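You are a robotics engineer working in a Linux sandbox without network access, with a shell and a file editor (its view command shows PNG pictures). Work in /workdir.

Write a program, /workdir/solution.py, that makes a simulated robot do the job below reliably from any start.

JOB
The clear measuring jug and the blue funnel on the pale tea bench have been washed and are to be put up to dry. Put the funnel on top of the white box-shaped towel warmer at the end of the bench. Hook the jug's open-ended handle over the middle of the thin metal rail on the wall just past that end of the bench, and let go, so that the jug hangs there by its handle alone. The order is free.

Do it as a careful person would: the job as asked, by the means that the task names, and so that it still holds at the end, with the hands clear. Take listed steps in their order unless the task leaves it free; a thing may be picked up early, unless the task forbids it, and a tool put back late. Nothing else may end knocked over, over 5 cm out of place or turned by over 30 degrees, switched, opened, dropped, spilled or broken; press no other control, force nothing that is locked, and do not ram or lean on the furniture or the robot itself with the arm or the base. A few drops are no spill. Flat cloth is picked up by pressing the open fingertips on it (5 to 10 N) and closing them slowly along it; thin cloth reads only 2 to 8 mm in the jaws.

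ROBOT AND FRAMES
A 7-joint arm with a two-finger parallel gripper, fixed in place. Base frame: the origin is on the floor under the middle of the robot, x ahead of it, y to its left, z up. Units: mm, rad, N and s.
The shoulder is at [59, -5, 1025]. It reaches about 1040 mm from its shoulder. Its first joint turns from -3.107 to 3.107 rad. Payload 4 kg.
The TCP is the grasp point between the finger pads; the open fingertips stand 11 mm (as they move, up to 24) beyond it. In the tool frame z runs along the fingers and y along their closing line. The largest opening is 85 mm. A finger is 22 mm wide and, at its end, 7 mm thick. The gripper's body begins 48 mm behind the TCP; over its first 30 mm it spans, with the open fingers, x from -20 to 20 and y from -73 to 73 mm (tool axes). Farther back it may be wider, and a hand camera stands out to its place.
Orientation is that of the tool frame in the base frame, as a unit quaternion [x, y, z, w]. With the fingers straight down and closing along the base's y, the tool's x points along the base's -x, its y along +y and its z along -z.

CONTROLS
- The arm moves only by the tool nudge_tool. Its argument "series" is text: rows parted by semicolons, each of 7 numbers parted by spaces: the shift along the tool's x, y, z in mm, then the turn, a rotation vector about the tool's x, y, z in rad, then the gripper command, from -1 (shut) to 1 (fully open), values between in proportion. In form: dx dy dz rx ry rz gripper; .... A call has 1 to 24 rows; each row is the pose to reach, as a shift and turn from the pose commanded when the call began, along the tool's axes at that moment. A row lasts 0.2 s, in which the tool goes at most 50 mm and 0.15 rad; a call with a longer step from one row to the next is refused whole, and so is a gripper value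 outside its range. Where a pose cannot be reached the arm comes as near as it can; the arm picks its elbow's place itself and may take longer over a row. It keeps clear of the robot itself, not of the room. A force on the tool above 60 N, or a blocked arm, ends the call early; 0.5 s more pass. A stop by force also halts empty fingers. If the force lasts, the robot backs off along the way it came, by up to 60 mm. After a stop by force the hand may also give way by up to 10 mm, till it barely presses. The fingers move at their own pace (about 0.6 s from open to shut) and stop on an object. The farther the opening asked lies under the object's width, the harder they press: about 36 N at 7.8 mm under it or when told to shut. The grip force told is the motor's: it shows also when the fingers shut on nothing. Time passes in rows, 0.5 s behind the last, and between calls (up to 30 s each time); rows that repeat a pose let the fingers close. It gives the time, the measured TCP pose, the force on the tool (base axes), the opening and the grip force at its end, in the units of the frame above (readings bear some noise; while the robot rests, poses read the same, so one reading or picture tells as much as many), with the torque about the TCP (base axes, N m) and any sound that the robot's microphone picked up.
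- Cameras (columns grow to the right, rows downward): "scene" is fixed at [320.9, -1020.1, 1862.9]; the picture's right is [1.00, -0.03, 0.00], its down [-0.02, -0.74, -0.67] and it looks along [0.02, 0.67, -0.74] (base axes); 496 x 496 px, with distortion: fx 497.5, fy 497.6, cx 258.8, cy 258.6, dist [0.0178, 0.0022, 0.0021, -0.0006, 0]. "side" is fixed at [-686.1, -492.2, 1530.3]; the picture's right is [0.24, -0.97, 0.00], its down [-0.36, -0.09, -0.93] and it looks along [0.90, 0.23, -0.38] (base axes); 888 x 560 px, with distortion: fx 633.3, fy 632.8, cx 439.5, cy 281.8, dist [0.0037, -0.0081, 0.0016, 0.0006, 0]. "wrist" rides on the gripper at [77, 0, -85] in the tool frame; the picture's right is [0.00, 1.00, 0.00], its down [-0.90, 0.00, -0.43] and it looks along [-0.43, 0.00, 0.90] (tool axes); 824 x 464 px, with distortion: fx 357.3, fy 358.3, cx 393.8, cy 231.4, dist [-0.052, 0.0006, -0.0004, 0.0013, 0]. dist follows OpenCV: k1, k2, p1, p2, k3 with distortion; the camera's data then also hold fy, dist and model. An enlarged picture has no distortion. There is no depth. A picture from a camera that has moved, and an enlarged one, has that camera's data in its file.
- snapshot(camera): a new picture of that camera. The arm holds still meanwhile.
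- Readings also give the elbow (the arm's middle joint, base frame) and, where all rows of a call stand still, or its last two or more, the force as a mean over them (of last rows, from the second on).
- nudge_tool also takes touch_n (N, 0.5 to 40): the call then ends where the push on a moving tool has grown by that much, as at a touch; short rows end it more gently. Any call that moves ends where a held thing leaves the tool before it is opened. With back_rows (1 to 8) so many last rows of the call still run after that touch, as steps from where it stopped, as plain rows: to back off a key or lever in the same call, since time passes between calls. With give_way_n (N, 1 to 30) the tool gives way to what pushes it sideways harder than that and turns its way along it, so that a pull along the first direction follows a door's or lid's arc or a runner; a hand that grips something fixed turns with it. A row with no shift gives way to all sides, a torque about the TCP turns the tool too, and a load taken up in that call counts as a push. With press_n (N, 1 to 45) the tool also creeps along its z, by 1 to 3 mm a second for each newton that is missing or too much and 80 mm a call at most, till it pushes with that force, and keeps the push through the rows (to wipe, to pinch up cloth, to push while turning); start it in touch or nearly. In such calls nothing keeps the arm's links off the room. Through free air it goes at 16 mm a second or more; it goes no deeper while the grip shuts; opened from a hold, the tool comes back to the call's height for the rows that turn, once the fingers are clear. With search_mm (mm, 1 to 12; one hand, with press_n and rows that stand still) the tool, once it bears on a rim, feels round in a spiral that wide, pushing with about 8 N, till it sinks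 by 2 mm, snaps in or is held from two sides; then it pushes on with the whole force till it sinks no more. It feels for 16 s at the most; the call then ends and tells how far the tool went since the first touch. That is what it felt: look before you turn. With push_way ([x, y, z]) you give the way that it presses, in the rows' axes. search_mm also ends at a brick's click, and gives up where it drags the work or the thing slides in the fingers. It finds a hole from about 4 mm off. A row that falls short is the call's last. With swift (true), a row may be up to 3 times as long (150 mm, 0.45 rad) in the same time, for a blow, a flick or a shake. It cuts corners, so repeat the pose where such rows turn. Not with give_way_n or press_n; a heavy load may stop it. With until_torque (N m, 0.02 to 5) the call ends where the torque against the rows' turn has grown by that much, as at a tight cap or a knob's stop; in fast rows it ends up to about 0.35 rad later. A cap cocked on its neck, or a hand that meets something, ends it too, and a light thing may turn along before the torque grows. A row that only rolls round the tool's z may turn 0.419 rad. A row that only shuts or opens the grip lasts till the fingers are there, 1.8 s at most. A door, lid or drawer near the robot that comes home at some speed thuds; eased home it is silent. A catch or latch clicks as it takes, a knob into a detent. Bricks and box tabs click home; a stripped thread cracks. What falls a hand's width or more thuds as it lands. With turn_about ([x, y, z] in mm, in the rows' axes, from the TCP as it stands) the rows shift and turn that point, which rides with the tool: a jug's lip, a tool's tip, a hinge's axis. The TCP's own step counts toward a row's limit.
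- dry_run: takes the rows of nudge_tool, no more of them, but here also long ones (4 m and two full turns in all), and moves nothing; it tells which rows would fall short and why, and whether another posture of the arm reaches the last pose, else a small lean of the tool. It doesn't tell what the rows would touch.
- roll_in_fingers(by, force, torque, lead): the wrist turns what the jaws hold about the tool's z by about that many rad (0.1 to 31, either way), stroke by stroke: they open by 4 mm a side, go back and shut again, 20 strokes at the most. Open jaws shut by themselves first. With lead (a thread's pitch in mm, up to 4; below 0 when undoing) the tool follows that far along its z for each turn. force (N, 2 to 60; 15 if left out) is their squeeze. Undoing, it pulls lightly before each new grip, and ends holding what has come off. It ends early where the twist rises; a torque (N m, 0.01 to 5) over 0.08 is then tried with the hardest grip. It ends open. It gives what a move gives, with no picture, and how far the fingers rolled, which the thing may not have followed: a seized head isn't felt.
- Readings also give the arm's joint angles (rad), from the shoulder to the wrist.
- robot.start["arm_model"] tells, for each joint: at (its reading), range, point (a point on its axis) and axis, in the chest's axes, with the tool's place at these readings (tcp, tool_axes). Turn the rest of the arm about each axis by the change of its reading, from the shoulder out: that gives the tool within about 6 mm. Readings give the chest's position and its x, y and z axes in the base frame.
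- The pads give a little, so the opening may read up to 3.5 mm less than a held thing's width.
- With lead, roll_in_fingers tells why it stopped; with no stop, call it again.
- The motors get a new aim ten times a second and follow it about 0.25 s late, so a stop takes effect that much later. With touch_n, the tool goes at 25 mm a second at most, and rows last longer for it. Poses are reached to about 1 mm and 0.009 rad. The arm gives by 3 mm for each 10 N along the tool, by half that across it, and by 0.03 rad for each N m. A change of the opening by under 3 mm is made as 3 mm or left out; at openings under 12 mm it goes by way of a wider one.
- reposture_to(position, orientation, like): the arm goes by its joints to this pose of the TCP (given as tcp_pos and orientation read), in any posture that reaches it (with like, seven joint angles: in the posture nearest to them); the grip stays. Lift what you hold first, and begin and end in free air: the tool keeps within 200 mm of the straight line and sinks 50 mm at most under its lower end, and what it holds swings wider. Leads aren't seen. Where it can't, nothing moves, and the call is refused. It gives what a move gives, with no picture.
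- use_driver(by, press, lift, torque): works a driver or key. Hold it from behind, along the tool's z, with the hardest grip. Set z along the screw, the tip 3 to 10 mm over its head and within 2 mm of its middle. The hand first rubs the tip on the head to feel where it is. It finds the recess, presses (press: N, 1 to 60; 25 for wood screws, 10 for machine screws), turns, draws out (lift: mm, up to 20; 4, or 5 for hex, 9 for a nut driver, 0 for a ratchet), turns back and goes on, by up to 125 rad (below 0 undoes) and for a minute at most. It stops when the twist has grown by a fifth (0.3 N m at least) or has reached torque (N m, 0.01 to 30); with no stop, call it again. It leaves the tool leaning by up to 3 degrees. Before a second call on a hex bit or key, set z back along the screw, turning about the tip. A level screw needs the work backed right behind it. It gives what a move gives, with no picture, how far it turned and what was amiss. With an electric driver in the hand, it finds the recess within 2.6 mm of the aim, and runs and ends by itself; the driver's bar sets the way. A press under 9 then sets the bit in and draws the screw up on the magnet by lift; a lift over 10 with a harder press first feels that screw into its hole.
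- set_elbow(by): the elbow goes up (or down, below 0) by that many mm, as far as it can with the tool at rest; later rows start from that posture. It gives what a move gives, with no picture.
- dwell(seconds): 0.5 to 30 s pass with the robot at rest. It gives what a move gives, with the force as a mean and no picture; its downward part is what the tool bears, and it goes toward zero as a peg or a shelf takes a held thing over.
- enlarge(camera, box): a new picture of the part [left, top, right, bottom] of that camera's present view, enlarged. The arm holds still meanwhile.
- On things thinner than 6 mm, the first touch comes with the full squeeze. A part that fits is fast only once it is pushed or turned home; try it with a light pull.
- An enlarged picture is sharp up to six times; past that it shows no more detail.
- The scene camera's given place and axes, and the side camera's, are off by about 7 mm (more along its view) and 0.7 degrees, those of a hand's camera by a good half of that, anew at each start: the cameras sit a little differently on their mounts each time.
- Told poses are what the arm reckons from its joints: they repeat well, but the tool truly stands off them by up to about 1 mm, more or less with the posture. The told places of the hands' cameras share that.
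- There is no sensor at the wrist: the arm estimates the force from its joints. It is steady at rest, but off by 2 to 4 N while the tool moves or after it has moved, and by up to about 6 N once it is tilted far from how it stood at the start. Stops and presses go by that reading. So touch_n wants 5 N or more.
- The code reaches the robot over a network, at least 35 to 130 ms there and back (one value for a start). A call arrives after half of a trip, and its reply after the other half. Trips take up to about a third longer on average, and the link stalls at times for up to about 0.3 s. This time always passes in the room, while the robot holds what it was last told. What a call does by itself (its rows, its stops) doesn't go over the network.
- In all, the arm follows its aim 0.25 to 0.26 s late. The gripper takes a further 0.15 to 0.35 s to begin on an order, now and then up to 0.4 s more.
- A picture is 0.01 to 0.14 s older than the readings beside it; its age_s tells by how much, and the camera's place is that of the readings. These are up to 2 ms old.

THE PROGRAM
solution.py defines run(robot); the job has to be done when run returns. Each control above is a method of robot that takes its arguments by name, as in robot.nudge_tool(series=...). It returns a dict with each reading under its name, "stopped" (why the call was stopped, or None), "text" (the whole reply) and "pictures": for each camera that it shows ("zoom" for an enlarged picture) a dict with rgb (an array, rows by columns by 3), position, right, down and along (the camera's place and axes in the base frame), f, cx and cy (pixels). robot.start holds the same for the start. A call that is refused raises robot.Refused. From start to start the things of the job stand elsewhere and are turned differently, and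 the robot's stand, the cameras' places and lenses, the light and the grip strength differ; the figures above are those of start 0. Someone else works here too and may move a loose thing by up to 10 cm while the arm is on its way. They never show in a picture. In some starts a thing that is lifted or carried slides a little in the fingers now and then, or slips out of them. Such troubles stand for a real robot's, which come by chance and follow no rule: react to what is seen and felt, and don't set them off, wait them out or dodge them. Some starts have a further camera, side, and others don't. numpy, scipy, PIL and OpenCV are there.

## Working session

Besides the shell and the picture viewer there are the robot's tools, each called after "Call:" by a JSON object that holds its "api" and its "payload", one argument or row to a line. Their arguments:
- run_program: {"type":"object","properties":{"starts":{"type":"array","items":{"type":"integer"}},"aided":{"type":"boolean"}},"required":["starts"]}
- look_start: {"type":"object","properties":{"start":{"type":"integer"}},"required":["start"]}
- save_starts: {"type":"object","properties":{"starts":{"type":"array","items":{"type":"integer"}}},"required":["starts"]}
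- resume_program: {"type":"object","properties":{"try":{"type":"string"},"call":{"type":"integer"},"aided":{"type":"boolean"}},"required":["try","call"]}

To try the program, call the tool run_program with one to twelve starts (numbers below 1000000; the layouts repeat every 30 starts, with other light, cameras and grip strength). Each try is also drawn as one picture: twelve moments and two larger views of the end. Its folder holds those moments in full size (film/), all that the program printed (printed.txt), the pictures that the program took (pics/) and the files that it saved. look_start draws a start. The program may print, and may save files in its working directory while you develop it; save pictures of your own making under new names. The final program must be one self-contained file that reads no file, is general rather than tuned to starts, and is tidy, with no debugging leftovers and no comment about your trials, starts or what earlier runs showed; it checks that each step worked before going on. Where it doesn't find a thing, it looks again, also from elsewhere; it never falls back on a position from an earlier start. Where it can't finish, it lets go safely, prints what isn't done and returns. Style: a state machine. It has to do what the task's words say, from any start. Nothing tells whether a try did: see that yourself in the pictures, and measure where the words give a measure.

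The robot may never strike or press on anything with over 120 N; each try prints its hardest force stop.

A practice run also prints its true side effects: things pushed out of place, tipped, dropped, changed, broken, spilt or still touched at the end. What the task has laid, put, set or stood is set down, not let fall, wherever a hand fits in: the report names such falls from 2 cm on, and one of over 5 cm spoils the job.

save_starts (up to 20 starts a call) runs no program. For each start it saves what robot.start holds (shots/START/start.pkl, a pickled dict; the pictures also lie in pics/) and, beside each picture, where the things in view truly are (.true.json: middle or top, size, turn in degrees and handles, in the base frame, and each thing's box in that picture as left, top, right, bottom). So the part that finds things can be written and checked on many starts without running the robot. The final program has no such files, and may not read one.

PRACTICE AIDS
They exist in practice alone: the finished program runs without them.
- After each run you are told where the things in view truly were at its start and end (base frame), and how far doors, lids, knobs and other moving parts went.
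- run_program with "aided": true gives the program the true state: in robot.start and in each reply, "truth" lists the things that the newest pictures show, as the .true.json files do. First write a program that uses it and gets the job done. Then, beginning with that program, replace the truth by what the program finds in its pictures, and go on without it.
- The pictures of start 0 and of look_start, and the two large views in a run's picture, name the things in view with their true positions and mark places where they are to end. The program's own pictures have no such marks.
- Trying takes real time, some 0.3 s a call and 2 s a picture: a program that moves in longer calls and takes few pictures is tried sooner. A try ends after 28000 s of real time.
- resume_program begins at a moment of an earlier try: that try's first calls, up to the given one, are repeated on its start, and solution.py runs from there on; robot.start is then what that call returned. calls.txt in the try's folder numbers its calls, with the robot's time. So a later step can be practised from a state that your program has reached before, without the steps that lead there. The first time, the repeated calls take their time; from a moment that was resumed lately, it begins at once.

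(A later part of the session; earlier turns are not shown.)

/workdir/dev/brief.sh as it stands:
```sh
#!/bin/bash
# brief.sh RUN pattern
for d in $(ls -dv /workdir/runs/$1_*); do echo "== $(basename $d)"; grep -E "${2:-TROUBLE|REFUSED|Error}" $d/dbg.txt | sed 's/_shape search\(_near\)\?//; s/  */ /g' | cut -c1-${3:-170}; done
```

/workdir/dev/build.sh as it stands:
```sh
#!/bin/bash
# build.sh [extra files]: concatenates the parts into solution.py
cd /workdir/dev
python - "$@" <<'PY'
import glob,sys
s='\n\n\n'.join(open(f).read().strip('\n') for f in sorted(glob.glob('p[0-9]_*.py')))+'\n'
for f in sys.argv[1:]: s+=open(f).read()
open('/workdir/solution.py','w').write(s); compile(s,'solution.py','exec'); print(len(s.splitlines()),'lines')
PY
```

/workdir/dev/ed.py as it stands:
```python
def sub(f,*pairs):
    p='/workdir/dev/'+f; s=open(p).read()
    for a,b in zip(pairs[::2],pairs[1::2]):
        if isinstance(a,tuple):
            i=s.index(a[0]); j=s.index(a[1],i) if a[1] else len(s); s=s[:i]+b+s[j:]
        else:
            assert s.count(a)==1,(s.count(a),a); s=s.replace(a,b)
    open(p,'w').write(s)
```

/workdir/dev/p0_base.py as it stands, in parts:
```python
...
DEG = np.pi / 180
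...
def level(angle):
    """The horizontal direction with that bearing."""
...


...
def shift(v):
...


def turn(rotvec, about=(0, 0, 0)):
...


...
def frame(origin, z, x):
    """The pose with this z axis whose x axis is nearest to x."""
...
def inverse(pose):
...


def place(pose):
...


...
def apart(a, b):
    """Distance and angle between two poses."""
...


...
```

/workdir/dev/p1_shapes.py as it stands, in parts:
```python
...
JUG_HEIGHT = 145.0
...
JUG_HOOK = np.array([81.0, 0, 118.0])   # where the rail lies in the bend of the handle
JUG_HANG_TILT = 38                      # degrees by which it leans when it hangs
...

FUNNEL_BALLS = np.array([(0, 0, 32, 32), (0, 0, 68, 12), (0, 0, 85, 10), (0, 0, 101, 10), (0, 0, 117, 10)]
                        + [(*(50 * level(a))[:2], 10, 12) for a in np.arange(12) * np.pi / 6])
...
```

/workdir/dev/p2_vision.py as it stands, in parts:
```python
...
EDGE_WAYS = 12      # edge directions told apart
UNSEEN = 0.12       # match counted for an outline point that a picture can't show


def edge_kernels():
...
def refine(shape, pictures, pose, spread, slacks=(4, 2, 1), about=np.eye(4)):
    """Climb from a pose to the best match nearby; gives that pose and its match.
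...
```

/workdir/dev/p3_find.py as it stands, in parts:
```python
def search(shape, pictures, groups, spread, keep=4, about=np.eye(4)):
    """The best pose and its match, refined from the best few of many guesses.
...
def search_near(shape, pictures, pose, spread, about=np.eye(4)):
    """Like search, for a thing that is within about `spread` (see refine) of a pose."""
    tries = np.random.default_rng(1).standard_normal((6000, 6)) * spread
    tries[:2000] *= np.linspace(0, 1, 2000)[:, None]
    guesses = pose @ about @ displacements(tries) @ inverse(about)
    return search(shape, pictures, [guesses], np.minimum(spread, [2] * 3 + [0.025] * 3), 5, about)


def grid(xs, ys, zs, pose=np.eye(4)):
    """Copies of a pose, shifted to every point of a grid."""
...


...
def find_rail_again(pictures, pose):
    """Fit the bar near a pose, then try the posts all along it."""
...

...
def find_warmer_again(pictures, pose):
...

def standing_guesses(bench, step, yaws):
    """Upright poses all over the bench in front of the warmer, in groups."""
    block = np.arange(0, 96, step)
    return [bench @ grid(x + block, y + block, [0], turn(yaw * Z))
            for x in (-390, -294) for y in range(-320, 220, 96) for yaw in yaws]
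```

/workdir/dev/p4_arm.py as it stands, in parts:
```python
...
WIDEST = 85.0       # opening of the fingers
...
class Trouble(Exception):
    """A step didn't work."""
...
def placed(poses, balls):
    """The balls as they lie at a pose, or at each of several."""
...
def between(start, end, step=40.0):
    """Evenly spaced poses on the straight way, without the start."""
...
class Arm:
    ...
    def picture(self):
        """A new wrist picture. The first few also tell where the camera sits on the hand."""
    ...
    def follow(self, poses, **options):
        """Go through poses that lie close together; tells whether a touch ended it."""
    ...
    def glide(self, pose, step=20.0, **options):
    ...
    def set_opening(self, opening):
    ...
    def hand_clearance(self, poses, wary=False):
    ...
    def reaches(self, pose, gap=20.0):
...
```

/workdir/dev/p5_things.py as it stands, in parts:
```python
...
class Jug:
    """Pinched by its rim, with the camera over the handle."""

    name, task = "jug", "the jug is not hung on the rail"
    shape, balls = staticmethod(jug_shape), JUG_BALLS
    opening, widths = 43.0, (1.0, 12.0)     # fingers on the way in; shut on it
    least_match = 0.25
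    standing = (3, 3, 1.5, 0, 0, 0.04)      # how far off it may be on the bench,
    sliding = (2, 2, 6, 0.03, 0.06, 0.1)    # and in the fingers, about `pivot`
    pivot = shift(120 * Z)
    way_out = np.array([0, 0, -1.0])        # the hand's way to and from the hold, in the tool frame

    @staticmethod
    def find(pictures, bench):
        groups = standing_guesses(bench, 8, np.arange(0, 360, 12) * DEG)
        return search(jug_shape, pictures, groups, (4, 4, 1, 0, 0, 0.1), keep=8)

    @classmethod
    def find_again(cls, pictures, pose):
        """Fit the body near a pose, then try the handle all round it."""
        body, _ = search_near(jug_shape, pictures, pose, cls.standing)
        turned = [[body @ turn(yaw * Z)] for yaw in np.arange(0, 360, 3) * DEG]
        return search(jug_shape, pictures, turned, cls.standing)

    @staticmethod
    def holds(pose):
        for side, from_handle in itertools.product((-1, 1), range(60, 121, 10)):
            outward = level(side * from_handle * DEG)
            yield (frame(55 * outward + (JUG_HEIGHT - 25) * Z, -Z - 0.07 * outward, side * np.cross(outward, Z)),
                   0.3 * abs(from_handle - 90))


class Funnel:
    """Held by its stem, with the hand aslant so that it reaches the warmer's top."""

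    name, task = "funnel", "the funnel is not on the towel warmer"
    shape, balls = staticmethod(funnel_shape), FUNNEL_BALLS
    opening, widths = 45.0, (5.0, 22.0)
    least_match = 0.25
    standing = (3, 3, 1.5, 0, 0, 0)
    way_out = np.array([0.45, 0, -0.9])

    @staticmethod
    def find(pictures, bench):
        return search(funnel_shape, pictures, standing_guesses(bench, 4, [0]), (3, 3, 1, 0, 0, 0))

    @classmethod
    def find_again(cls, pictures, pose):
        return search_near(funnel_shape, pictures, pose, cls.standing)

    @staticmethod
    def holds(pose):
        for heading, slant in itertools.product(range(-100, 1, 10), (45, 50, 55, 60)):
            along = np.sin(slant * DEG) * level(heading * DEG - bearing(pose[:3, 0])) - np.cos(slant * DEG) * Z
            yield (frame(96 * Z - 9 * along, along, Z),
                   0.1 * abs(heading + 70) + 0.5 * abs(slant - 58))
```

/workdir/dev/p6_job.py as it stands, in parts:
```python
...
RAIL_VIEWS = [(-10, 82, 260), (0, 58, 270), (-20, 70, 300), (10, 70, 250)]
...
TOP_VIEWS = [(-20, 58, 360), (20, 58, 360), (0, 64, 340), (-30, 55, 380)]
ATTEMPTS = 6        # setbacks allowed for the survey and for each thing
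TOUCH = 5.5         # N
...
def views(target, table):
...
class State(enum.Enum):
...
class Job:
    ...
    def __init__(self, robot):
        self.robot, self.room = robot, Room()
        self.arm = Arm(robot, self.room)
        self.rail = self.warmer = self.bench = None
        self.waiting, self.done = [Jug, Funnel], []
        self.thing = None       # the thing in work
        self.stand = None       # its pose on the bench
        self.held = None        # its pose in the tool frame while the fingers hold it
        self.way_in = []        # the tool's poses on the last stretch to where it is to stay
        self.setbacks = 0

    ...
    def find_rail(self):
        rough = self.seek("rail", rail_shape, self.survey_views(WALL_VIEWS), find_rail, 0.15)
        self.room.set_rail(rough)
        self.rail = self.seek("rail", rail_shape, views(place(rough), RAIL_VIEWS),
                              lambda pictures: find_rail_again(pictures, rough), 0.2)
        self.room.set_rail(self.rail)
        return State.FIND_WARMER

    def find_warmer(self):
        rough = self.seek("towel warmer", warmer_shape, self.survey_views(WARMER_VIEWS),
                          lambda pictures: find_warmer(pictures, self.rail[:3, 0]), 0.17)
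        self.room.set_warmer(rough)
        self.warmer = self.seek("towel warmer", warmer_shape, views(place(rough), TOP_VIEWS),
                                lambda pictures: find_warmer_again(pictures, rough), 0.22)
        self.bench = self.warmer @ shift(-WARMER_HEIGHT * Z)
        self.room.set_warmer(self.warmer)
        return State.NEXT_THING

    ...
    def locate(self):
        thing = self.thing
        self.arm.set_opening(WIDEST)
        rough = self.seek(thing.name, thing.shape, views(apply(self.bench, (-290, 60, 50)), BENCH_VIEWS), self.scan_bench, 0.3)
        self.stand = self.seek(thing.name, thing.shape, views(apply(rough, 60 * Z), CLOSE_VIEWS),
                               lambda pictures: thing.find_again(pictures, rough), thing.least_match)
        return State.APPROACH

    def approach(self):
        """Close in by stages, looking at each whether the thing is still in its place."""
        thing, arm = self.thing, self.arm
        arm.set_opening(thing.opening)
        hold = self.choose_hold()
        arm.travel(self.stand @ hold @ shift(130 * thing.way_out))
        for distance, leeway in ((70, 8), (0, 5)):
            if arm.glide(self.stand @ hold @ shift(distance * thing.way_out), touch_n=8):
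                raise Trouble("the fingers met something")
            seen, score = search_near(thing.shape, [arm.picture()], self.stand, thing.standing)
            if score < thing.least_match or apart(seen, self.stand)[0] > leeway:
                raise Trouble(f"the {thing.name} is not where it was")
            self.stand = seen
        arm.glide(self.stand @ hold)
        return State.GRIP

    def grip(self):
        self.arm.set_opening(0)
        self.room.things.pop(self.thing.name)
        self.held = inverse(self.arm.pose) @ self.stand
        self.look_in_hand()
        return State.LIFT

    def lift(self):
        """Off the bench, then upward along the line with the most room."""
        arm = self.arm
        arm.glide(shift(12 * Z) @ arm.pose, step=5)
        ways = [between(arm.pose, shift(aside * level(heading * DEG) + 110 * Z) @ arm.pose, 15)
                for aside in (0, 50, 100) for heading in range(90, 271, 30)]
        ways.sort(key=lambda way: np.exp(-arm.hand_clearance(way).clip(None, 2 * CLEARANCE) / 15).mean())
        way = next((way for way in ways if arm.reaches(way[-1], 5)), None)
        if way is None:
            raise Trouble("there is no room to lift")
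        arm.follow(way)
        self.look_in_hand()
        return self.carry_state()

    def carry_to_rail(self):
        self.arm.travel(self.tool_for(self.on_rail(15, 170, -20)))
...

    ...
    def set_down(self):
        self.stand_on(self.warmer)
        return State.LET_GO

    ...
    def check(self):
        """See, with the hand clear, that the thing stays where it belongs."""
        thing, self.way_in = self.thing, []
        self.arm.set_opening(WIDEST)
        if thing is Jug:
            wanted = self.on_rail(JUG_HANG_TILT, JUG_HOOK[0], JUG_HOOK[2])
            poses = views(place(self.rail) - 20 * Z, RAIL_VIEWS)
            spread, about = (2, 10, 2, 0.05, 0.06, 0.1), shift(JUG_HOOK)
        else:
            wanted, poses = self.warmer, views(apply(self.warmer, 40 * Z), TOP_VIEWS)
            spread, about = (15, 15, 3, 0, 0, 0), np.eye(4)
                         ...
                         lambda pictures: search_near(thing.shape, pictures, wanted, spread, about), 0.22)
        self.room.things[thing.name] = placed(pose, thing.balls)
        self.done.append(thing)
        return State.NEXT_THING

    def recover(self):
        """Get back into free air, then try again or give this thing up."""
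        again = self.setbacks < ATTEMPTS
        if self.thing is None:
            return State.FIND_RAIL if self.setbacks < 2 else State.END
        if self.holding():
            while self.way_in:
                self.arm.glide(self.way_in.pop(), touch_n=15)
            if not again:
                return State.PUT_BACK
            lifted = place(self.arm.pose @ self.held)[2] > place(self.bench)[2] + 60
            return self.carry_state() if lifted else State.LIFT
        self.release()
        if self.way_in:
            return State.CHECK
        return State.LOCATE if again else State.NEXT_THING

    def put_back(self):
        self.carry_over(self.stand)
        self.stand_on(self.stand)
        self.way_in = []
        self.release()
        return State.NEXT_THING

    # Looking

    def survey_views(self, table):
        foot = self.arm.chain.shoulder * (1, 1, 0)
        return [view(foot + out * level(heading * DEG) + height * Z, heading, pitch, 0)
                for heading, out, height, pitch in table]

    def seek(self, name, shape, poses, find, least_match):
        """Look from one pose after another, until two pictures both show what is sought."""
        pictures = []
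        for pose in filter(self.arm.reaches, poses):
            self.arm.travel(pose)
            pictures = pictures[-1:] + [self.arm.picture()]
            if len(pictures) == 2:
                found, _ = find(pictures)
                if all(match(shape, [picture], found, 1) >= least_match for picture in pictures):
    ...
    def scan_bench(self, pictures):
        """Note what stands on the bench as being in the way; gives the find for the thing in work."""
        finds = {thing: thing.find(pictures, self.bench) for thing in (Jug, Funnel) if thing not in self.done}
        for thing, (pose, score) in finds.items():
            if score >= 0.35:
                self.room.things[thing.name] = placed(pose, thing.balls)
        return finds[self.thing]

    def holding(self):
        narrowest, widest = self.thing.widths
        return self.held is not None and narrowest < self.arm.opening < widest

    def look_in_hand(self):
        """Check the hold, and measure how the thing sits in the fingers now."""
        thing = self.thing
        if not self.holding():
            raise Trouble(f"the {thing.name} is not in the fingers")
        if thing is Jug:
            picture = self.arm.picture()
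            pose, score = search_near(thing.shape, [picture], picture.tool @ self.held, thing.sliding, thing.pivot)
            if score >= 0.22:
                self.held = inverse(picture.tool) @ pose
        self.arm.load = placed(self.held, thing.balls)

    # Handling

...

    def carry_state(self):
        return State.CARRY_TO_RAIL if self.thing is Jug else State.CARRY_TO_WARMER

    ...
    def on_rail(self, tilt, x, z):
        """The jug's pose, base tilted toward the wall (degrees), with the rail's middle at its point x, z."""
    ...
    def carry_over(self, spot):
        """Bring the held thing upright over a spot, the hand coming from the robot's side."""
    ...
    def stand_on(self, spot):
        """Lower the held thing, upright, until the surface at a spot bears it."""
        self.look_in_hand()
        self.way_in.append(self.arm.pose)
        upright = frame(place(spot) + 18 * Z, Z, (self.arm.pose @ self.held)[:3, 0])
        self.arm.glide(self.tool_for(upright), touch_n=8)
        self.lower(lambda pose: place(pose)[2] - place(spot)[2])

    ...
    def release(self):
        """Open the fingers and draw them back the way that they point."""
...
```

```bash
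cd /workdir/dev && python - <<'E'
from ed import sub
sub('p2_vision.py',
'''standard_normal((6000, 6)) * spread
    tries[:2000] *= np.linspace(0, 1, 2000)[:, None]''','''standard_normal((12000, 6)) * spread
    tries[:6000] *= np.linspace(0, 1, 6000)[:, None]''',
'[0.025] * 3), 5, about)','[0.025] * 3), 8, about)')
sub('p3_find.py',('def standing_guesses',None),'''def standing_guesses(surface, area, step, yaws):
    """Upright poses all over an area (x range, y range) of a surface, in groups."""
    (x_from, x_to), (y_from, y_to), block = *area, np.arange(0, 96, step)
    return [surface @ grid(x + block, y + block, [0], turn(yaw * Z))
            for x in range(x_from, x_to, 96) for y in range(y_from, y_to, 96) for yaw in yaws]
''')
sub('p5_things.py',
('''    least_match = 0.25
    standing = (3, 3, 1.5, 0, 0, 0.04)''','''    way_out = np.array([0, 0, -1.0])'''),
'''    standing = (3, 3, 1.5, 0, 0, 0.04)      # how far off it may be where it stands
    highest_hold = JUG_HEIGHT - 10          # a hold that has slid beyond this is unsafe
''',
'''    def find(pictures, bench):
        groups = standing_guesses(bench, 8,''','''    def find(pictures, surface, area):
        groups = standing_guesses(surface, area, 8,''',
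'''    @staticmethod
    def holds(pose):
        for side''','''    @staticmethod
    def find_in_hand(arm, held, narrowed):
        """Its pose in the tool frame; it counts as having slid where that fits clearly better."""
        pictures, pivot = [arm.picture()], shift(120 * Z)
        pose = pictures[0].tool @ held
        stayed, low = refine(jug_shape, pictures, pose, (0.5, 0.5, 1, 0.005, 0.005, 0.005), (1,), pivot)
        slid, high = search_near(jug_shape, pictures, pose, (3, 3, 14, 0.03, 0.06, 0.16), pivot)
        if max(low, high) < FAINT:
            return held
        return inverse(pictures[0].tool) @ (slid if high > low + 0.03 else stayed)

    @staticmethod
    def holds(pose):
        for side''',
'''    least_match = 0.25
    standing = (3, 3, 1.5, 0, 0, 0)
''','''    standing = (3, 3, 1.5, 0, 0, 0)
    highest_hold = 113.0
''',
'''    def find(pictures, bench):
        return search(funnel_shape, pictures, standing_guesses(bench, 4, [0]), (3, 3, 1, 0, 0, 0))
''','''    def find(pictures, surface, area):
        return search(funnel_shape, pictures, standing_guesses(surface, area, 4, [0]), (3, 3, 1, 0, 0, 0))
''',
'''    @staticmethod
    def holds(pose):
        for heading''','''    @staticmethod
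    def find_in_hand(arm, held, narrowed):
        """The stem tapers, so the fingers close in as it slides down between them."""
        return held @ shift(-narrowed / STEM_TAPER * Z)

    @staticmethod
    def holds(pose):
        for heading''')
sub('p1_shapes.py','FUNNEL_BALLS = ','STEM_TAPER = 0.09       # width lost per length\nFUNNEL_BALLS = ')
sub('p2_vision.py',"that a picture can't show\n","that a picture can't show\nHINTED, FAINT, PLAIN, BOLD = 0.16, 0.22, 0.25, 0.28     # grades of a match that count as seen\n")
sub('p6_job.py',
'ATTEMPTS = 6 ','''# Where loose things are sought: x and y ranges in the warmer's frame.
BENCH_AREA, TOP_AREA = ((-390, -200), (-320, 220)), ((-144, 144), (-192, 192))
ATTEMPTS = 6 ''',
'find_rail, 0.15)','find_rail, HINTED)',
'find_rail_again(pictures, rough), 0.2)','find_rail_again(pictures, rough), FAINT)',
'0]), 0.17)','0]), HINTED)',
'find_warmer_again(pictures, rough), 0.22)','find_warmer_again(pictures, rough), FAINT)',
'''BENCH_VIEWS), self.scan_bench, 0.3)''','''BENCH_VIEWS),
                          self.scan_bench, BOLD)''',
'rough), thing.least_match)','rough), PLAIN)',
'score < thing.least_match','score < PLAIN',
'''        self.held = None        # its pose in the tool frame while the fingers hold it
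''','''        self.held = None        # its pose in the tool frame while the fingers hold it,
        self.held_width = 0.0   # and their opening when that was measured
''',
'''        self.held = inverse(self.arm.pose) @ self.stand
''','''        self.held, self.held_width = inverse(self.arm.pose) @ self.stand, self.arm.opening
''',
('''    def lift(self):''','''    def carry_to_rail'''),'''    def lift(self):
        """Up by stages, checking the hold at each."""
        self.arm.glide(shift(12 * Z) @ self.arm.pose, step=5)
        for stage in np.array_split(self.choose_way_up(), 3):
            self.arm.follow(stage)
            self.look_in_hand()
            if self.hold_is_unsafe():
                raise Trouble(f"the {self.thing.name} has slid in the fingers")
        return self.carry_state()

''',
('''        thing, self.way_in = self.thing, []''','''        self.room.things[thing.name] = placed(pose, thing.balls)
        self.done'''),'''        thing, self.way_in = self.thing, []
        self.arm.set_opening(WIDEST)
        if thing is Jug:
            poses, find = views(place(self.rail) - 20 * Z, RAIL_VIEWS), self.scan_rail
        else:
            poses, find = views(place(self.warmer) + 40 * Z, TOP_VIEWS), self.scan_top
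        pose = self.seek(f"{thing.name} in its place", thing.shape, poses, find, PLAIN)
''',
('''    def recover(self):''','''    # Looking'''),'''    def recover(self):
        """Get back into free air, then try again or give this thing up."""
        if self.thing is None:
            return State.FIND_RAIL if self.may_retry() else State.END
        if not self.holding():
            self.release()
            if self.way_in or self.setbacks == ATTEMPTS:
                return State.CHECK
            return State.LOCATE if self.may_retry() else State.NEXT_THING
        while self.way_in:
            self.arm.glide(self.way_in.pop(), touch_n=15)
        if not self.may_retry() or self.near_stand():
            return State.PUT_BACK
        return self.carry_state()

    def put_back(self):
        """Stand the held thing where it was taken from, to take a new hold or to leave it."""
        if not self.near_stand():
            self.carry_over(self.stand)
        self.stand_on(self.stand)
        self.release()
        return State.LOCATE if self.may_retry() else State.NEXT_THING

    # Conditions

    def may_retry(self):
        return self.setbacks < ATTEMPTS

    def holding(self):
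        narrowest, widest = self.thing.widths
        return self.held is not None and narrowest < self.arm.opening < widest

    def hold_is_unsafe(self):
        return place(inverse(self.held))[2] > self.thing.highest_hold

    def near_stand(self):
        return apart(self.arm.pose @ self.held, self.stand)[0] < 170

''',
'thing.find(pictures, self.bench)','thing.find(pictures, self.bench, BENCH_AREA)\n                ',
'if score >= 0.35:','if score >= BOLD:',
('''        return finds[self.thing]
''','''    # Handling'''),'''        return finds[self.thing]

    def scan_rail(self, pictures):
        hanging = self.on_rail(JUG_HANG_TILT, JUG_HOOK[0], JUG_HOOK[2])
        return search_near(jug_shape, pictures, hanging, (2, 20, 2, 0.05, 0.06, 0.1), shift(JUG_HOOK))

    def scan_top(self, pictures):
        return Funnel.find(pictures, self.warmer, TOP_AREA)

    def look_in_hand(self):
        """Check the hold, and measure how the thing sits in the fingers now."""
        thing, arm = self.thing, self.arm
        if not self.holding():
            raise Trouble(f"the {thing.name} is not in the fingers")
        self.held = thing.find_in_hand(arm, self.held, self.held_width - arm.opening)
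        self.held_width, arm.load = arm.opening, placed(self.held, thing.balls)

''',
'''    def carry_state(self):''','''    def choose_way_up(self):
        """The straight way up with the most room that keeps the held thing over the bench."""
        arm = self.arm
        rated = []
        for aside, heading in itertools.product(range(0, 101, 25), range(90, 271, 30)):
            way = between(arm.pose, shift(aside * level(heading * DEG) + 110 * Z) @ arm.pose, 13)
            if arm.reaches(way[-1], 5):
                x, y, _ = place(inverse(self.bench) @ way[-1] @ self.held)
                overhang = max(-320 - x, y - 170, 0)
                tightness = np.exp(-arm.hand_clearance(way) / 15).mean()
                rated.append((tightness + 0.01 * overhang + 0.001 * aside, way))
        if not rated:
            raise Trouble("there is no room to lift")
        return min(rated, key=lambda entry: entry[0])[1]

    def carry_state(self):''',
'''        self.stand_on(self.warmer)
''','''        self.way_in.append(self.arm.pose)
        self.stand_on(self.warmer)
''',
'''        self.look_in_hand()
        self.way_in.append(self.arm.pose)
        upright''','''        self.look_in_hand()
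        upright''')
E
./build.sh debug.py; grep -h "FIT check jug" ../runs/01[123]_*/dbg.txt | awk '{print $5}' | tr '\n' ' '; echo; grep -h "FIT find_rail rail" ../runs/013_*/dbg.txt | awk '{print $5}' | tr '\n' ' '; echo;  ./brief.sh 013 "FIT find_warmer.*search_near" 200 | grep FIT | sed 's/\[.*err//'
```

```text
1157 lines
0.37 0.39 0.37 0.39 0.39 0.37 0.37/0.37 0.37/0.38 0.39/0.41 0.34/0.36 0.37/0.34 0.37/0.41 0.38/0.41 0.39/0.40 0.39/0.37 0.34/0.43 0.33/0.31 0.38/0.41 0.32/0.34 0.38/0.39 0.31/0.37 0.39/0.35 0.37/0.42 0.40/0.39 0.36/0.35 0.38/0.41 0.36/0.39 0.32/0.40 
0.25/0.31 0.28/0.30 0.30/0.33 0.39/0.42 0.26/0.31 0.34/0.37 0.24/0.37 0.31/0.38 0.28/0.25 0.28/0.38 0.25/0.29 0.34/0.35 0.25/0.28 0.31/0.41 0.23/0.34 0.29/0.42 0.23/0.35 0.30/0.35 0.32/0.30 0.35/0.39 0.29/0.37 0.34/0.42 0.27/0.27 0.35/0.40 
 FIT find_warmer warmer 0.52/0.65  [1.5 2.2 2.3] 1.1s
 FIT find_warmer warmer 0.50/0.67  [ 0.5 -0. 2.2] 1.2s
 FIT find_warmer warmer 0.47/0.51  [ 1.2 -0.1 2.1] 1.3s
 FIT find_warmer warmer 0.43/0.65  [0.3 1. 2.6] 1.1s
 FIT find_warmer warmer 0.46/0.51  [1.5 1.4 1.2] 1.4s
 FIT find_warmer warmer 0.48/0.65  [-0.5 0.4 2. ] 1.1s
 FIT find_warmer warmer 0.49/0.63  [-1. 1. -0.2] 1.1s
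 FIT find_warmer warmer 0.52/0.52  [ 0.2 -0.3 2.4] 1.3s
 FIT find_warmer warmer 0.48/0.64  [-1.7 -0.8 2.1] 1.1s
 FIT find_warmer warmer 0.47/0.50  [-0.5 0.2 1.6] 1.5s
 FIT find_warmer warmer 0.49/0.52  [-0.1 -0.2 0.4] 1.2s
 FIT find_warmer warmer 0.41/0.54  [0.3 0. 1.9] 1.3sTraceback (most recent call last):
  File "<stdin>", line 2, in <module>
  File "/workdir/dev/ed.py", line 7, in sub
    assert s.count(a)==1,(s.count(a),a); s=s.replace(a,b)
           ^^^^^^^^^^^^^
AssertionError: (0, 'standard_normal((6000, 6)) * spread\n    tries[:2000] *= np.linspace(0, 1, 2000)[:, None]')
```

```bash
cd /workdir/dev; grep -n "6000\|2000" p*.py; head -3 p3_find.py; ls -t /tmp/bash_jobs.*/ | head -3; ls /tmp/bash_jobs.*/$(ls -t /tmp/bash_jobs.*/ | sed -n 2p)
```

```text
p3_find.py:19:    tries = np.random.default_rng(1).standard_normal((6000, 6)) * spread
p3_find.py:20:    tries[:2000] *= np.linspace(0, 1, 2000)[:, None]
def search(shape, pictures, groups, spread, keep=4, about=np.eye(4)):
    """The best pose and its match, refined from the best few of many guesses.

e7bd7ddb0eb6
e7bd7ddb0eb6
```

```bash
cd /workdir/dev && cat > e1.py <<'E'
from ed import sub
sub('p3_find.py',
'''standard_normal((6000, 6)) * spread
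    tries[:2000] *= np.linspace(0, 1, 2000)[:, None]''','''standard_normal((12000, 6)) * spread
    tries[:6000] *= np.linspace(0, 1, 6000)[:, None]''',
'[0.025] * 3), 5, about)','[0.025] * 3), 8, about)',
('def standing_guesses',None),'''def standing_guesses(surface, area, step, yaws):
    """Upright poses all over an area (x range, y range) of a surface, in groups."""
    block = np.arange(0, 96, step)
    return [surface @ grid(x + block, y + block, [0], turn(yaw * Z))
            for x in range(*area[0], 96) for y in range(*area[1], 96) for yaw in yaws]
''')
sub('p5_things.py',
('''    least_match = 0.25
    standing = (3, 3, 1.5, 0, 0, 0.04)''','''    way_out = np.array([0, 0, -1.0])'''),
'''    standing = (3, 3, 1.5, 0, 0, 0.04)      # how far off it may be where it stands
    highest_hold = JUG_HEIGHT - 10          # a hold that has slid beyond this is unsafe
''',
'''    def find(pictures, bench):
        groups = standing_guesses(bench, 8,''','''    def find(pictures, surface, area):
        groups = standing_guesses(surface, area, 8,''',
'''    @staticmethod
    def holds(pose):
        for side''','''    @staticmethod
    def find_in_hand(arm, held, narrowed):
        """Its pose in the tool frame; it counts as having slid where that fits clearly better."""
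        pictures, pivot = [arm.picture()], shift(120 * Z)
        pose = pictures[0].tool @ held
        stayed, low = refine(jug_shape, pictures, pose, (0.5, 0.5, 1, 0.005, 0.005, 0.005), (1,), pivot)
        slid, high = search_near(jug_shape, pictures, pose, (3, 3, 14, 0.03, 0.06, 0.16), pivot)
        if max(low, high) < FAINT:
            return held
        return inverse(pictures[0].tool) @ (slid if high > low + 0.03 else stayed)

    @staticmethod
    def holds(pose):
        for side''',
'''    least_match = 0.25
    standing = (3, 3, 1.5, 0, 0, 0)
''','''    standing = (3, 3, 1.5, 0, 0, 0)
    highest_hold = 113.0
''',
'''    def find(pictures, bench):
        return search(funnel_shape, pictures, standing_guesses(bench, 4, [0]), (3, 3, 1, 0, 0, 0))
''','''    def find(pictures, surface, area):
        return search(funnel_shape, pictures, standing_guesses(surface, area, 4, [0]), (3, 3, 1, 0, 0, 0))
''',
'''    @staticmethod
    def holds(pose):
        for heading''','''    @staticmethod
    def find_in_hand(arm, held, narrowed):
        """The stem tapers, so the fingers close in as it slides down between them."""
        return held @ shift(-narrowed / STEM_TAPER * Z)

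    @staticmethod
    def holds(pose):
        for heading''')
sub('p1_shapes.py','FUNNEL_BALLS = ','STEM_TAPER = 0.09       # width lost per length\nFUNNEL_BALLS = ')
sub('p2_vision.py',"that a picture can't show\n","that a picture can't show\nHINTED, FAINT, PLAIN, BOLD = 0.16, 0.2, 0.25, 0.3       # grades of a match\n")
sub('p6_job.py',
'ATTEMPTS = 6 ','''# Where loose things are sought: x and y ranges in the warmer's frame.
BENCH_AREA, TOP_AREA = ((-390, -200), (-320, 220)), ((-144, 144), (-192, 192))
ATTEMPTS = 6 ''',
'find_rail, 0.15)','find_rail, HINTED)',
'find_rail_again(pictures, rough), 0.2)','find_rail_again(pictures, rough), FAINT)',
'0]), 0.17)','0]), HINTED)',
'find_warmer_again(pictures, rough), 0.22)','find_warmer_again(pictures, rough), PLAIN)',
'''BENCH_VIEWS), self.scan_bench, 0.3)''','''BENCH_VIEWS),
                          self.scan_bench, PLAIN)''',
'rough), thing.least_match)','rough), PLAIN)',
'score < thing.least_match','score < PLAIN',
'''        self.held = None        # its pose in the tool frame while the fingers hold it
''','''        self.held = None        # its pose in the tool frame while the fingers hold it,
        self.held_width = 0.0   # and their opening when that was measured
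''',
'''        self.held = inverse(self.arm.pose) @ self.stand
''','''        self.held, self.held_width = inverse(self.arm.pose) @ self.stand, self.arm.opening
''',
('''    def lift(self):''','''    def carry_to_rail'''),'''    def lift(self):
        """Up by stages, checking the hold at each."""
        self.arm.glide(shift(12 * Z) @ self.arm.pose, step=5)
        for stage in np.array_split(self.choose_way_up(), 3):
            self.arm.follow(stage)
            self.look_in_hand()
            if self.hold_is_unsafe():
                raise Trouble(f"the {self.thing.name} has slid in the fingers")
        return self.carry_state()

''',
('''        thing, self.way_in = self.thing, []''','''        self.room.things[thing.name] = placed(pose, thing.balls)
        self.done'''),'''        thing, self.way_in = self.thing, []
        self.arm.set_opening(WIDEST)
        if thing is Jug:
            poses, find = views(place(self.rail) - 20 * Z, RAIL_VIEWS), self.scan_rail
        else:
            poses, find = views(place(self.warmer) + 40 * Z, TOP_VIEWS), self.scan_top
        pose = self.seek(f"{thing.name} in its place", thing.shape, poses, find, PLAIN)
''',
('''    def recover(self):''','''    # Looking'''),'''    def recover(self):
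        """Get back into free air, then try again or give this thing up."""
        if self.thing is None:
            return State.FIND_RAIL if self.may_retry() else State.END
        if not self.holding():
            self.release()
            if self.way_in or self.setbacks == ATTEMPTS:
                return State.CHECK
            return State.LOCATE if self.may_retry() else State.NEXT_THING
        while self.way_in:
            self.arm.glide(self.way_in.pop(), touch_n=15)
        if not self.may_retry() or self.near_stand():
            return State.PUT_BACK
        return self.carry_state()

    def put_back(self):
        """Stand the held thing where it was taken from, to take a new hold or to leave it."""
        if not self.near_stand():
            self.carry_over(self.stand)
        self.stand_on(self.stand)
        self.release()
        return State.LOCATE if self.may_retry() else State.NEXT_THING

    # Conditions

    def may_retry(self):
        return self.setbacks < ATTEMPTS

    def holding(self):
        narrowest, widest = self.thing.widths
        return self.held is not None and narrowest < self.arm.opening < widest

    def hold_is_unsafe(self):
        return place(inverse(self.held))[2] > self.thing.highest_hold

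    def near_stand(self):
        return apart(self.arm.pose @ self.held, self.stand)[0] < 170

''',
'thing.find(pictures, self.bench) ','thing.find(pictures, self.bench, BENCH_AREA)\n                 ',
'if score >= 0.35:','if score >= BOLD:',
('''        return finds[self.thing]
''','''    # Handling'''),'''        return finds[self.thing]

    def scan_rail(self, pictures):
        hanging = self.on_rail(JUG_HANG_TILT, JUG_HOOK[0], JUG_HOOK[2])
        return search_near(jug_shape, pictures, hanging, (2, 20, 2, 0.05, 0.06, 0.1), shift(JUG_HOOK))

    def scan_top(self, pictures):
        return Funnel.find(pictures, self.warmer, TOP_AREA)

    def look_in_hand(self):
        """Check the hold, and measure how the thing sits in the fingers now."""
        thing, arm = self.thing, self.arm
        if not self.holding():
            raise Trouble(f"the {thing.name} is not in the fingers")
        self.held = thing.find_in_hand(arm, self.held, self.held_width - arm.opening)
        self.held_width, arm.load = arm.opening, placed(self.held, thing.balls)

''',
'''    def carry_state(self):''','''    def choose_way_up(self):
        """The straight way up with the most room that keeps the held thing over the bench."""
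        arm = self.arm
        rated = []
        for aside, heading in itertools.product(range(0, 101, 25), range(90, 271, 30)):
            way = between(arm.pose, shift(aside * level(heading * DEG) + 110 * Z) @ arm.pose, 13)
            if arm.reaches(way[-1], 5):
                x, y, _ = place(inverse(self.bench) @ way[-1] @ self.held)
                overhang = max(-320 - x, y - 170, 0)
                tightness = np.exp(-arm.hand_clearance(way) / 15).mean()
                rated.append((tightness + 0.01 * overhang + 0.001 * aside, way))
        if not rated:
            raise Trouble("there is no room to lift")
        return min(rated, key=lambda entry: entry[0])[1]

    def carry_state(self):''',
'''        self.stand_on(self.warmer)
''','''        self.way_in.append(self.arm.pose)
        self.stand_on(self.warmer)
''',
'''        self.look_in_hand()
        self.way_in.append(self.arm.pose)
        upright''','''        self.look_in_hand()
        upright''')
E
mkdir -p bak && cp p*.py bak/ && (python e1.py || cp bak/p*.py .) && ./build.sh debug.py
```

```text
1198 lines
```

```bash
cd /workdir/dev && python - <<'E'
from ed import sub
sub('p6_job.py','''        narrowest, widest = self.thing.widths
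        return self.held is not None and narrowest < self.arm.opening < widest
''','''        return self.held is not None and self.arm.opening > self.thing.narrowest
''',
'''        self.arm.set_opening(0)
''','''        self.arm.set_opening(0)
        if not self.thing.narrowest < self.arm.opening < self.thing.widest:
            raise Trouble(f"the fingers did not shut on the {self.thing.name} as they should")
''')
sub('p5_things.py','''    opening, widths = 43.0, (1.0, 12.0)     # fingers on the way in; shut on it
''','''    opening = 43.0                          # of the fingers on their way in,
    narrowest, widest = 1.0, 12.0           # and when they are shut on it
''','''    opening, widths = 45.0, (5.0, 22.0)
''','''    opening = 45.0
    narrowest, widest = 5.0, 22.0
''')
E
grep -A8 "STATE hook" ../runs/013_start6/dbg.txt | grep nudge | cut -c1-140; ./build.sh debug.py
cat > slides.sh <<'E'
#!/bin/bash
cd /workdir/runs; for d in $(ls -dv $1_*); do echo -n "$d  "; grep "FUNNEL" $d/dbg.txt | sed 's/.* w \([0-9.]*\) .*/\1/' | tr '\n' ' '; echo -n " | jug z: "; grep -E "FIT (grip|lift|hook|put_back) jug" $d/dbg.txt | sed 's/.*in tool \[[ ]*\([-0-9.]*\) *\([-0-9.]*\) *\([-0-9]*\).*/\3/' | tr '\n' ' '; echo " ref $(grep -c REFUSED $d/dbg.txt)"; done
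E
chmod +x slides.sh
```

```text
    nudge 105.6 [578.7, 47.3, 1195.1] [0.06, 0.22, -0.0, 1.21, -0.05, 1.32, 0.17] w 5.3 F [0.3, -1.2, -0.7]  
    nudge 109.6 [610.1, 51.9, 1133.7] [-0.0, 0.33, -0.05, 1.24, -0.09, 1.24, 0.47] w 5.3 F [0.8, 0.0, -0.2]  
1201 lines
```

Call:
{"api": "run_program", "payload": {
  "starts": [4,24,25,26,27,28,29,30,31,32],
  "aided": true
}}

```text
start 4: the program ran to its end; ended at 247 s after 109 calls; force stops 0; side effects: none; picture: runs/016_start4/film.png
truly, at the start (base frame, mm): funnel middle [186.0, -672.0, 862.0], turned -17.0 degrees; towel warmer top top [442.0, -560.0, 1140.0], turned -90.0 degrees; measuring jug middle [182.0, -424.0, 872.0], turned 75.0 degrees; cloth rail bar top [574.0, 150.0, 1083.0], turned -90.0 degrees; light switch rocker middle [626.0, -190.0, 1343.0], turned to 7.0 degrees (shut -7.0, open 7.0)
truly, at the end (base frame, mm): funnel middle [449.0, -566.0, 1202.0], turned -10.0 degrees; towel warmer top top [442.0, -560.0, 1140.0], turned -90.0 degrees; measuring jug middle [550.0, 145.0, 997.0], turned -3.0 degrees; cloth rail bar top [574.0, 150.0, 1083.0], turned -90.0 degrees; towel warmer door middle [287.0, -561.0, 999.0], turned to 0.0 degrees (shut 0.0, open 110.0); light switch rocker middle [626.0, -190.0, 1343.0], turned to 7.0 degrees (shut -7.0, open 7.0)
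truly, parts that move: light switch rocker turns from -7 (shut) to 7 (open) degrees: 7 at the start, 7 to 7 on the way, 7 at the end; towel warmer door turns from 0 (shut) to 110 (open) degrees: 0 at the start, 0 to 0 on the way, 0 at the end; towel warmer switch turns from -7 (shut) to 7 (open) degrees: -7 at the start, -7 to -7 on the way, -7 at the end; towel chest top drawer slides from 0 (shut) to 370 (open) mm: 0 at the start, 0 to 0 on the way, 0 at the end
The jug hangs on the rail and the funnel is on the warmer.

start 24: the program ran to its end; ended at 213 s after 106 calls; force stops 0; side effects: none; picture: runs/016_start24/film.png
truly, at the start (base frame, mm): funnel middle [220.0, -623.0, 862.0], turned 9.0 degrees; towel warmer top top [492.0, -510.0, 1140.0], turned -90.0 degrees; measuring jug middle [178.0, -374.0, 872.0], turned -55.0 degrees; cloth rail bar top [624.0, 200.0, 1083.0], turned -90.0 degrees; light switch rocker middle [676.0, -140.0, 1343.0], turned to 7.0 degrees (shut -7.0, open 7.0)
truly, at the end (base frame, mm): funnel middle [503.0, -510.0, 1202.0], turned 28.0 degrees; towel warmer top top [492.0, -510.0, 1140.0], turned -90.0 degrees; measuring jug middle [600.0, 199.0, 997.0], turned 0.0 degrees; cloth rail bar top [624.0, 200.0, 1083.0], turned -90.0 degrees; towel warmer door middle [337.0, -511.0, 999.0], turned to -0.0 degrees (shut 0.0, open 110.0); light switch rocker middle [676.0, -140.0, 1343.0], turned to 7.0 degrees (shut -7.0, open 7.0)
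truly, parts that move: light switch rocker turns from -7 (shut) to 7 (open) degrees: 7 at the start, 7 to 7 on the way, 7 at the end; towel warmer door turns from 0 (shut) to 110 (open) degrees: 0 at the start, 0 to 0 on the way, -0 at the end; towel warmer switch turns from -7 (shut) to 7 (open) degrees: -7 at the start, -7 to -7 on the way, -7 at the end; towel chest top drawer slides from 0 (shut) to 370 (open) mm: 0 at the start, 0 to 0 on the way, 0 at the end
The jug hangs on the rail and the funnel is on the warmer.

start 25: the program ran to its end; ended at 220 s after 102 calls; force stops 0; side effects: none; picture: runs/016_start25/film.png
truly, at the start (base frame, mm): funnel middle [280.0, -705.0, 862.0], turned 110.0 degrees; towel warmer top top [492.0, -560.0, 1140.0], turned -90.0 degrees; measuring jug middle [214.0, -468.0, 872.0], turned -153.0 degrees; cloth rail bar top [624.0, 150.0, 1083.0], turned -90.0 degrees; light switch rocker middle [676.0, -190.0, 1343.0], turned to 7.0 degrees (shut -7.0, open 7.0)
truly, at the end (base frame, mm): funnel middle [492.0, -551.0, 1202.0], turned 88.0 degrees; towel warmer top top [492.0, -560.0, 1140.0], turned -90.0 degrees; measuring jug middle [600.0, 149.0, 997.0], turned 2.0 degrees; cloth rail bar top [624.0, 150.0, 1083.0], turned -90.0 degrees; towel warmer door middle [337.0, -561.0, 999.0], turned to 0.0 degrees (shut 0.0, open 110.0); light switch rocker middle [676.0, -190.0, 1343.0], turned to 7.0 degrees (shut -7.0, open 7.0)
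truly, parts that move: light switch rocker turns from -7 (shut) to 7 (open) degrees: 7 at the start, 7 to 7 on the way, 7 at the end; towel warmer door turns from 0 (shut) to 110 (open) degrees: 0 at the start, 0 to 0 on the way, 0 at the end; towel warmer switch turns from -7 (shut) to 7 (open) degrees: -7 at the start, -7 to -6.7 on the way, -7 at the end; towel chest top drawer slides from 0 (shut) to 370 (open) mm: 0 at the start, 0 to 0 on the way, 0 at the end
The jug hangs on the rail and the funnel is on the warmer.

start 26: the program ran to its end; ended at 235 s after 105 calls; force stops 0; side effects: none; picture: runs/016_start26/film.png
truly, at the start (base frame, mm): funnel middle [148.0, -695.0, 862.0], turned 91.0 degrees; towel warmer top top [442.0, -560.0, 1140.0], turned -90.0 degrees; measuring jug middle [166.0, -428.0, 872.0], turned -132.0 degrees; cloth rail bar top [574.0, 150.0, 1083.0], turned -90.0 degrees; light switch rocker middle [626.0, -190.0, 1343.0], turned to 7.0 degrees (shut -7.0, open 7.0)
truly, at the end (base frame, mm): funnel middle [439.0, -551.0, 1202.0], turned 109.0 degrees; towel warmer top top [442.0, -560.0, 1140.0], turned -90.0 degrees; measuring jug middle [550.0, 151.0, 997.0], turned -1.0 degrees; cloth rail bar top [574.0, 150.0, 1083.0], turned -90.0 degrees; towel warmer door middle [287.0, -561.0, 999.0], turned to 0.0 degrees (shut 0.0, open 110.0); light switch rocker middle [626.0, -190.0, 1343.0], turned to 7.0 degrees (shut -7.0, open 7.0)
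truly, parts that move: light switch rocker turns from -7 (shut) to 7 (open) degrees: 7 at the start, 7 to 7 on the way, 7 at the end; towel warmer door turns from 0 (shut) to 110 (open) degrees: 0 at the start, 0 to 0 on the way, 0 at the end; towel warmer switch turns from -7 (shut) to 7 (open) degrees: -7 at the start, -7 to -7 on the way, -7 at the end; towel chest top drawer slides from 0 (shut) to 370 (open) mm: 0 at the start, 0 to 0 on the way, 0 at the end
The jug hangs on the rail and the funnel is on the warmer.

start 27: the program ran to its end; ended at 324 s after 142 calls; force stops 0; side effects: none; picture: runs/016_start27/film.png
truly, at the start (base frame, mm): funnel middle [280.0, -621.0, 862.0], turned -132.0 degrees; towel warmer top top [542.0, -560.0, 1140.0], turned -90.0 degrees; measuring jug middle [278.0, -387.0, 872.0], turned -88.0 degrees; cloth rail bar top [674.0, 150.0, 1083.0], turned -90.0 degrees
truly, at the end (base frame, mm): funnel middle [540.0, -570.0, 1202.0], turned -112.0 degrees; towel warmer top top [542.0, -560.0, 1140.0], turned -90.0 degrees; measuring jug middle [650.0, 152.0, 997.0], turned -1.0 degrees; cloth rail bar top [674.0, 150.0, 1083.0], turned -90.0 degrees; towel warmer door middle [387.0, -561.0, 999.0], turned to -0.0 degrees (shut 0.0, open 110.0); light switch rocker middle [726.0, -190.0, 1343.0], turned to 7.0 degrees (shut -7.0, open 7.0)
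truly, parts that move: light switch rocker turns from -7 (shut) to 7 (open) degrees: 7 at the start, 7 to 7 on the way, 7 at the end; towel warmer door turns from 0 (shut) to 110 (open) degrees: 0 at the start, 0 to 0 on the way, -0 at the end; towel warmer switch turns from -7 (shut) to 7 (open) degrees: -7 at the start, -7 to -7 on the way, -7 at the end; towel chest top drawer slides from 0 (shut) to 370 (open) mm: 0 at the start, 0 to 0 on the way, 0 at the end
APPROACH: the funnel is not where it was
APPROACH: the funnel is not where it was
The jug hangs on the rail and the funnel is on the warmer.

start 28: the program ran to its end; ended at 223 s after 105 calls; force stops 0; side effects: none; picture: runs/016_start28/film.png
truly, at the start (base frame, mm): funnel middle [194.0, -653.0, 862.0], turned 90.0 degrees; towel warmer top top [492.0, -510.0, 1140.0], turned -90.0 degrees; measuring jug middle [250.0, -444.0, 872.0], turned -63.0 degrees; cloth rail bar top [624.0, 200.0, 1083.0], turned -90.0 degrees; light switch rocker middle [676.0, -140.0, 1343.0], turned to 7.0 degrees (shut -7.0, open 7.0)
truly, at the end (base frame, mm): funnel middle [487.0, -502.0, 1202.0], turned 110.0 degrees; towel warmer top top [492.0, -510.0, 1140.0], turned -90.0 degrees; measuring jug middle [600.0, 198.0, 997.0], turned 0.0 degrees; cloth rail bar top [624.0, 200.0, 1083.0], turned -90.0 degrees; towel warmer door middle [337.0, -511.0, 999.0], turned to 0.0 degrees (shut 0.0, open 110.0); light switch rocker middle [676.0, -140.0, 1343.0], turned to 7.0 degrees (shut -7.0, open 7.0)
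truly, parts that move: light switch rocker turns from -7 (shut) to 7 (open) degrees: 7 at the start, 7 to 7 on the way, 7 at the end; towel warmer door turns from 0 (shut) to 110 (open) degrees: 0 at the start, 0 to 0 on the way, 0 at the end; towel warmer switch turns from -7 (shut) to 7 (open) degrees: -7 at the start, -7 to -7 on the way, -7 at the end; towel chest top drawer slides from 0 (shut) to 370 (open) mm: 0 at the start, 0 to 0 on the way, 0 at the end
The jug hangs on the rail and the funnel is on the warmer.

start 29: the program ran to its end; ended at 220 s after 102 calls; force stops 0; side effects: none; picture: runs/016_start29/film.png
truly, at the start (base frame, mm): funnel middle [265.0, -771.0, 862.0], turned -161.0 degrees; towel warmer top top [492.0, -610.0, 1140.0], turned -90.0 degrees; measuring jug middle [224.0, -549.0, 872.0], turned 11.0 degrees; cloth rail bar top [624.0, 100.0, 1083.0], turned -90.0 degrees; light switch rocker middle [676.0, -240.0, 1343.0], turned to 7.0 degrees (shut -7.0, open 7.0)
truly, at the end (base frame, mm): funnel middle [481.0, -607.0, 1202.0], turned 174.0 degrees; towel warmer top top [492.0, -610.0, 1140.0], turned -90.0 degrees; measuring jug middle [600.0, 97.0, 997.0], turned -1.0 degrees; cloth rail bar top [624.0, 100.0, 1083.0], turned -90.0 degrees; towel warmer door middle [337.0, -611.0, 999.0], turned to 0.0 degrees (shut 0.0, open 110.0); light switch rocker middle [676.0, -240.0, 1343.0], turned to 7.0 degrees (shut -7.0, open 7.0)
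truly, parts that move: light switch rocker turns from -7 (shut) to 7 (open) degrees: 7 at the start, 7 to 7 on the way, 7 at the end; towel warmer door turns from 0 (shut) to 110 (open) degrees: 0 at the start, 0 to 0 on the way, 0 at the end; towel warmer switch turns from -7 (shut) to 7 (open) degrees: -7 at the start, -7 to -7 on the way, -7 at the end; towel chest top drawer slides from 0 (shut) to 370 (open) mm: 0 at the start, 0 to 0 on the way, 0 at the end
The jug hangs on the rail and the funnel is on the warmer.

start 30: the program ran to its end; ended at 212 s after 104 calls; force stops 0; side effects: none; picture: runs/016_start30/film.png
truly, at the start (base frame, mm): funnel middle [212.0, -642.0, 862.0], turned 134.0 degrees; towel warmer top top [442.0, -560.0, 1140.0], turned -90.0 degrees; measuring jug middle [187.0, -419.0, 872.0], turned 137.0 degrees; cloth rail bar top [574.0, 150.0, 1083.0], turned -90.0 degrees; light switch rocker middle [626.0, -190.0, 1343.0], turned to 7.0 degrees (shut -7.0, open 7.0)
truly, at the end (base frame, mm): funnel middle [438.0, -551.0, 1202.0], turned 99.0 degrees; towel warmer top top [442.0, -560.0, 1140.0], turned -90.0 degrees; measuring jug middle [550.0, 148.0, 997.0], turned 0.0 degrees; cloth rail bar top [574.0, 150.0, 1083.0], turned -90.0 degrees; towel warmer door middle [287.0, -561.0, 999.0], turned to 0.0 degrees (shut 0.0, open 110.0); light switch rocker middle [626.0, -190.0, 1343.0], turned to 7.0 degrees (shut -7.0, open 7.0)
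truly, parts that move: light switch rocker turns from -7 (shut) to 7 (open) degrees: 7 at the start, 7 to 7 on the way, 7 at the end; towel warmer door turns from 0 (shut) to 110 (open) degrees: 0 at the start, 0 to 0 on the way, 0 at the end; towel warmer switch turns from -7 (shut) to 7 (open) degrees: -7 at the start, -7 to -7 on the way, -7 at the end; towel chest top drawer slides from 0 (shut) to 370 (open) mm: 0 at the start, 0 to 0 on the way, 0 at the end
The jug hangs on the rail and the funnel is on the warmer.

start 31: the program ran to its end; ended at 237 s after 108 calls; force stops 0; side effects: none; picture: runs/016_start31/film.png
truly, at the start (base frame, mm): funnel middle [244.0, -697.0, 862.0], turned 129.0 degrees; towel warmer top top [492.0, -560.0, 1140.0], turned -90.0 degrees; measuring jug middle [213.0, -427.0, 872.0], turned 49.0 degrees; cloth rail bar top [624.0, 150.0, 1083.0], turned -90.0 degrees; light switch rocker middle [676.0, -190.0, 1343.0], turned to 7.0 degrees (shut -7.0, open 7.0)
truly, at the end (base frame, mm): funnel middle [483.0, -554.0, 1202.0], turned 137.0 degrees; towel warmer top top [492.0, -560.0, 1140.0], turned -90.0 degrees; measuring jug middle [600.0, 149.0, 997.0], turned -1.0 degrees; cloth rail bar top [624.0, 150.0, 1083.0], turned -90.0 degrees; towel warmer door middle [337.0, -561.0, 999.0], turned to -0.0 degrees (shut 0.0, open 110.0); light switch rocker middle [676.0, -190.0, 1343.0], turned to 7.0 degrees (shut -7.0, open 7.0)
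truly, parts that move: light switch rocker turns from -7 (shut) to 7 (open) degrees: 7 at the start, 7 to 7 on the way, 7 at the end; towel warmer door turns from 0 (shut) to 110 (open) degrees: 0 at the start, 0 to 0 on the way, -0 at the end; towel warmer switch turns from -7 (shut) to 7 (open) degrees: -7 at the start, -7 to -7 on the way, -7 at the end; towel chest top drawer slides from 0 (shut) to 370 (open) mm: 0 at the start, 0 to 0 on the way, 0 at the end
The jug hangs on the rail and the funnel is on the warmer.

start 32: the program ran to its end; ended at 336 s after 146 calls; force stops 0; side effects: none; picture: runs/016_start32/film.png
truly, at the start (base frame, mm): funnel middle [221.0, -693.0, 862.0], turned 12.0 degrees; towel warmer top top [492.0, -560.0, 1140.0], turned -90.0 degrees; measuring jug middle [163.0, -469.0, 872.0], turned -88.0 degrees; cloth rail bar top [624.0, 150.0, 1083.0], turned -90.0 degrees; light switch rocker middle [676.0, -190.0, 1343.0], turned to 7.0 degrees (shut -7.0, open 7.0)
truly, at the end (base frame, mm): funnel middle [494.0, -629.0, 1202.0], turned 28.0 degrees; towel warmer top top [492.0, -560.0, 1140.0], turned -90.0 degrees; measuring jug middle [600.0, 150.0, 997.0], turned 0.0 degrees; cloth rail bar top [624.0, 150.0, 1083.0], turned -90.0 degrees; light switch rocker middle [676.0, -190.0, 1343.0], turned to 7.0 degrees (shut -7.0, open 7.0); towel warmer door middle [337.0, -561.0, 999.0], turned to -0.0 degrees (shut 0.0, open 110.0)
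truly, parts that move: light switch rocker turns from -7 (shut) to 7 (open) degrees: 7 at the start, 7 to 7 on the way, 7 at the end; towel warmer door turns from 0 (shut) to 110 (open) degrees: 0 at the start, 0 to 0 on the way, -0 at the end; towel warmer switch turns from -7 (shut) to 7 (open) degrees: -7 at the start, -7 to -7 on the way, -7 at the end; towel chest top drawer slides from 0 (shut) to 370 (open) mm: 0 at the start, 0 to 0 on the way, 0 at the end
APPROACH: the funnel is not where it was
APPROACH: the funnel is not where it was
The jug hangs on the rail and the funnel is on the warmer.
```

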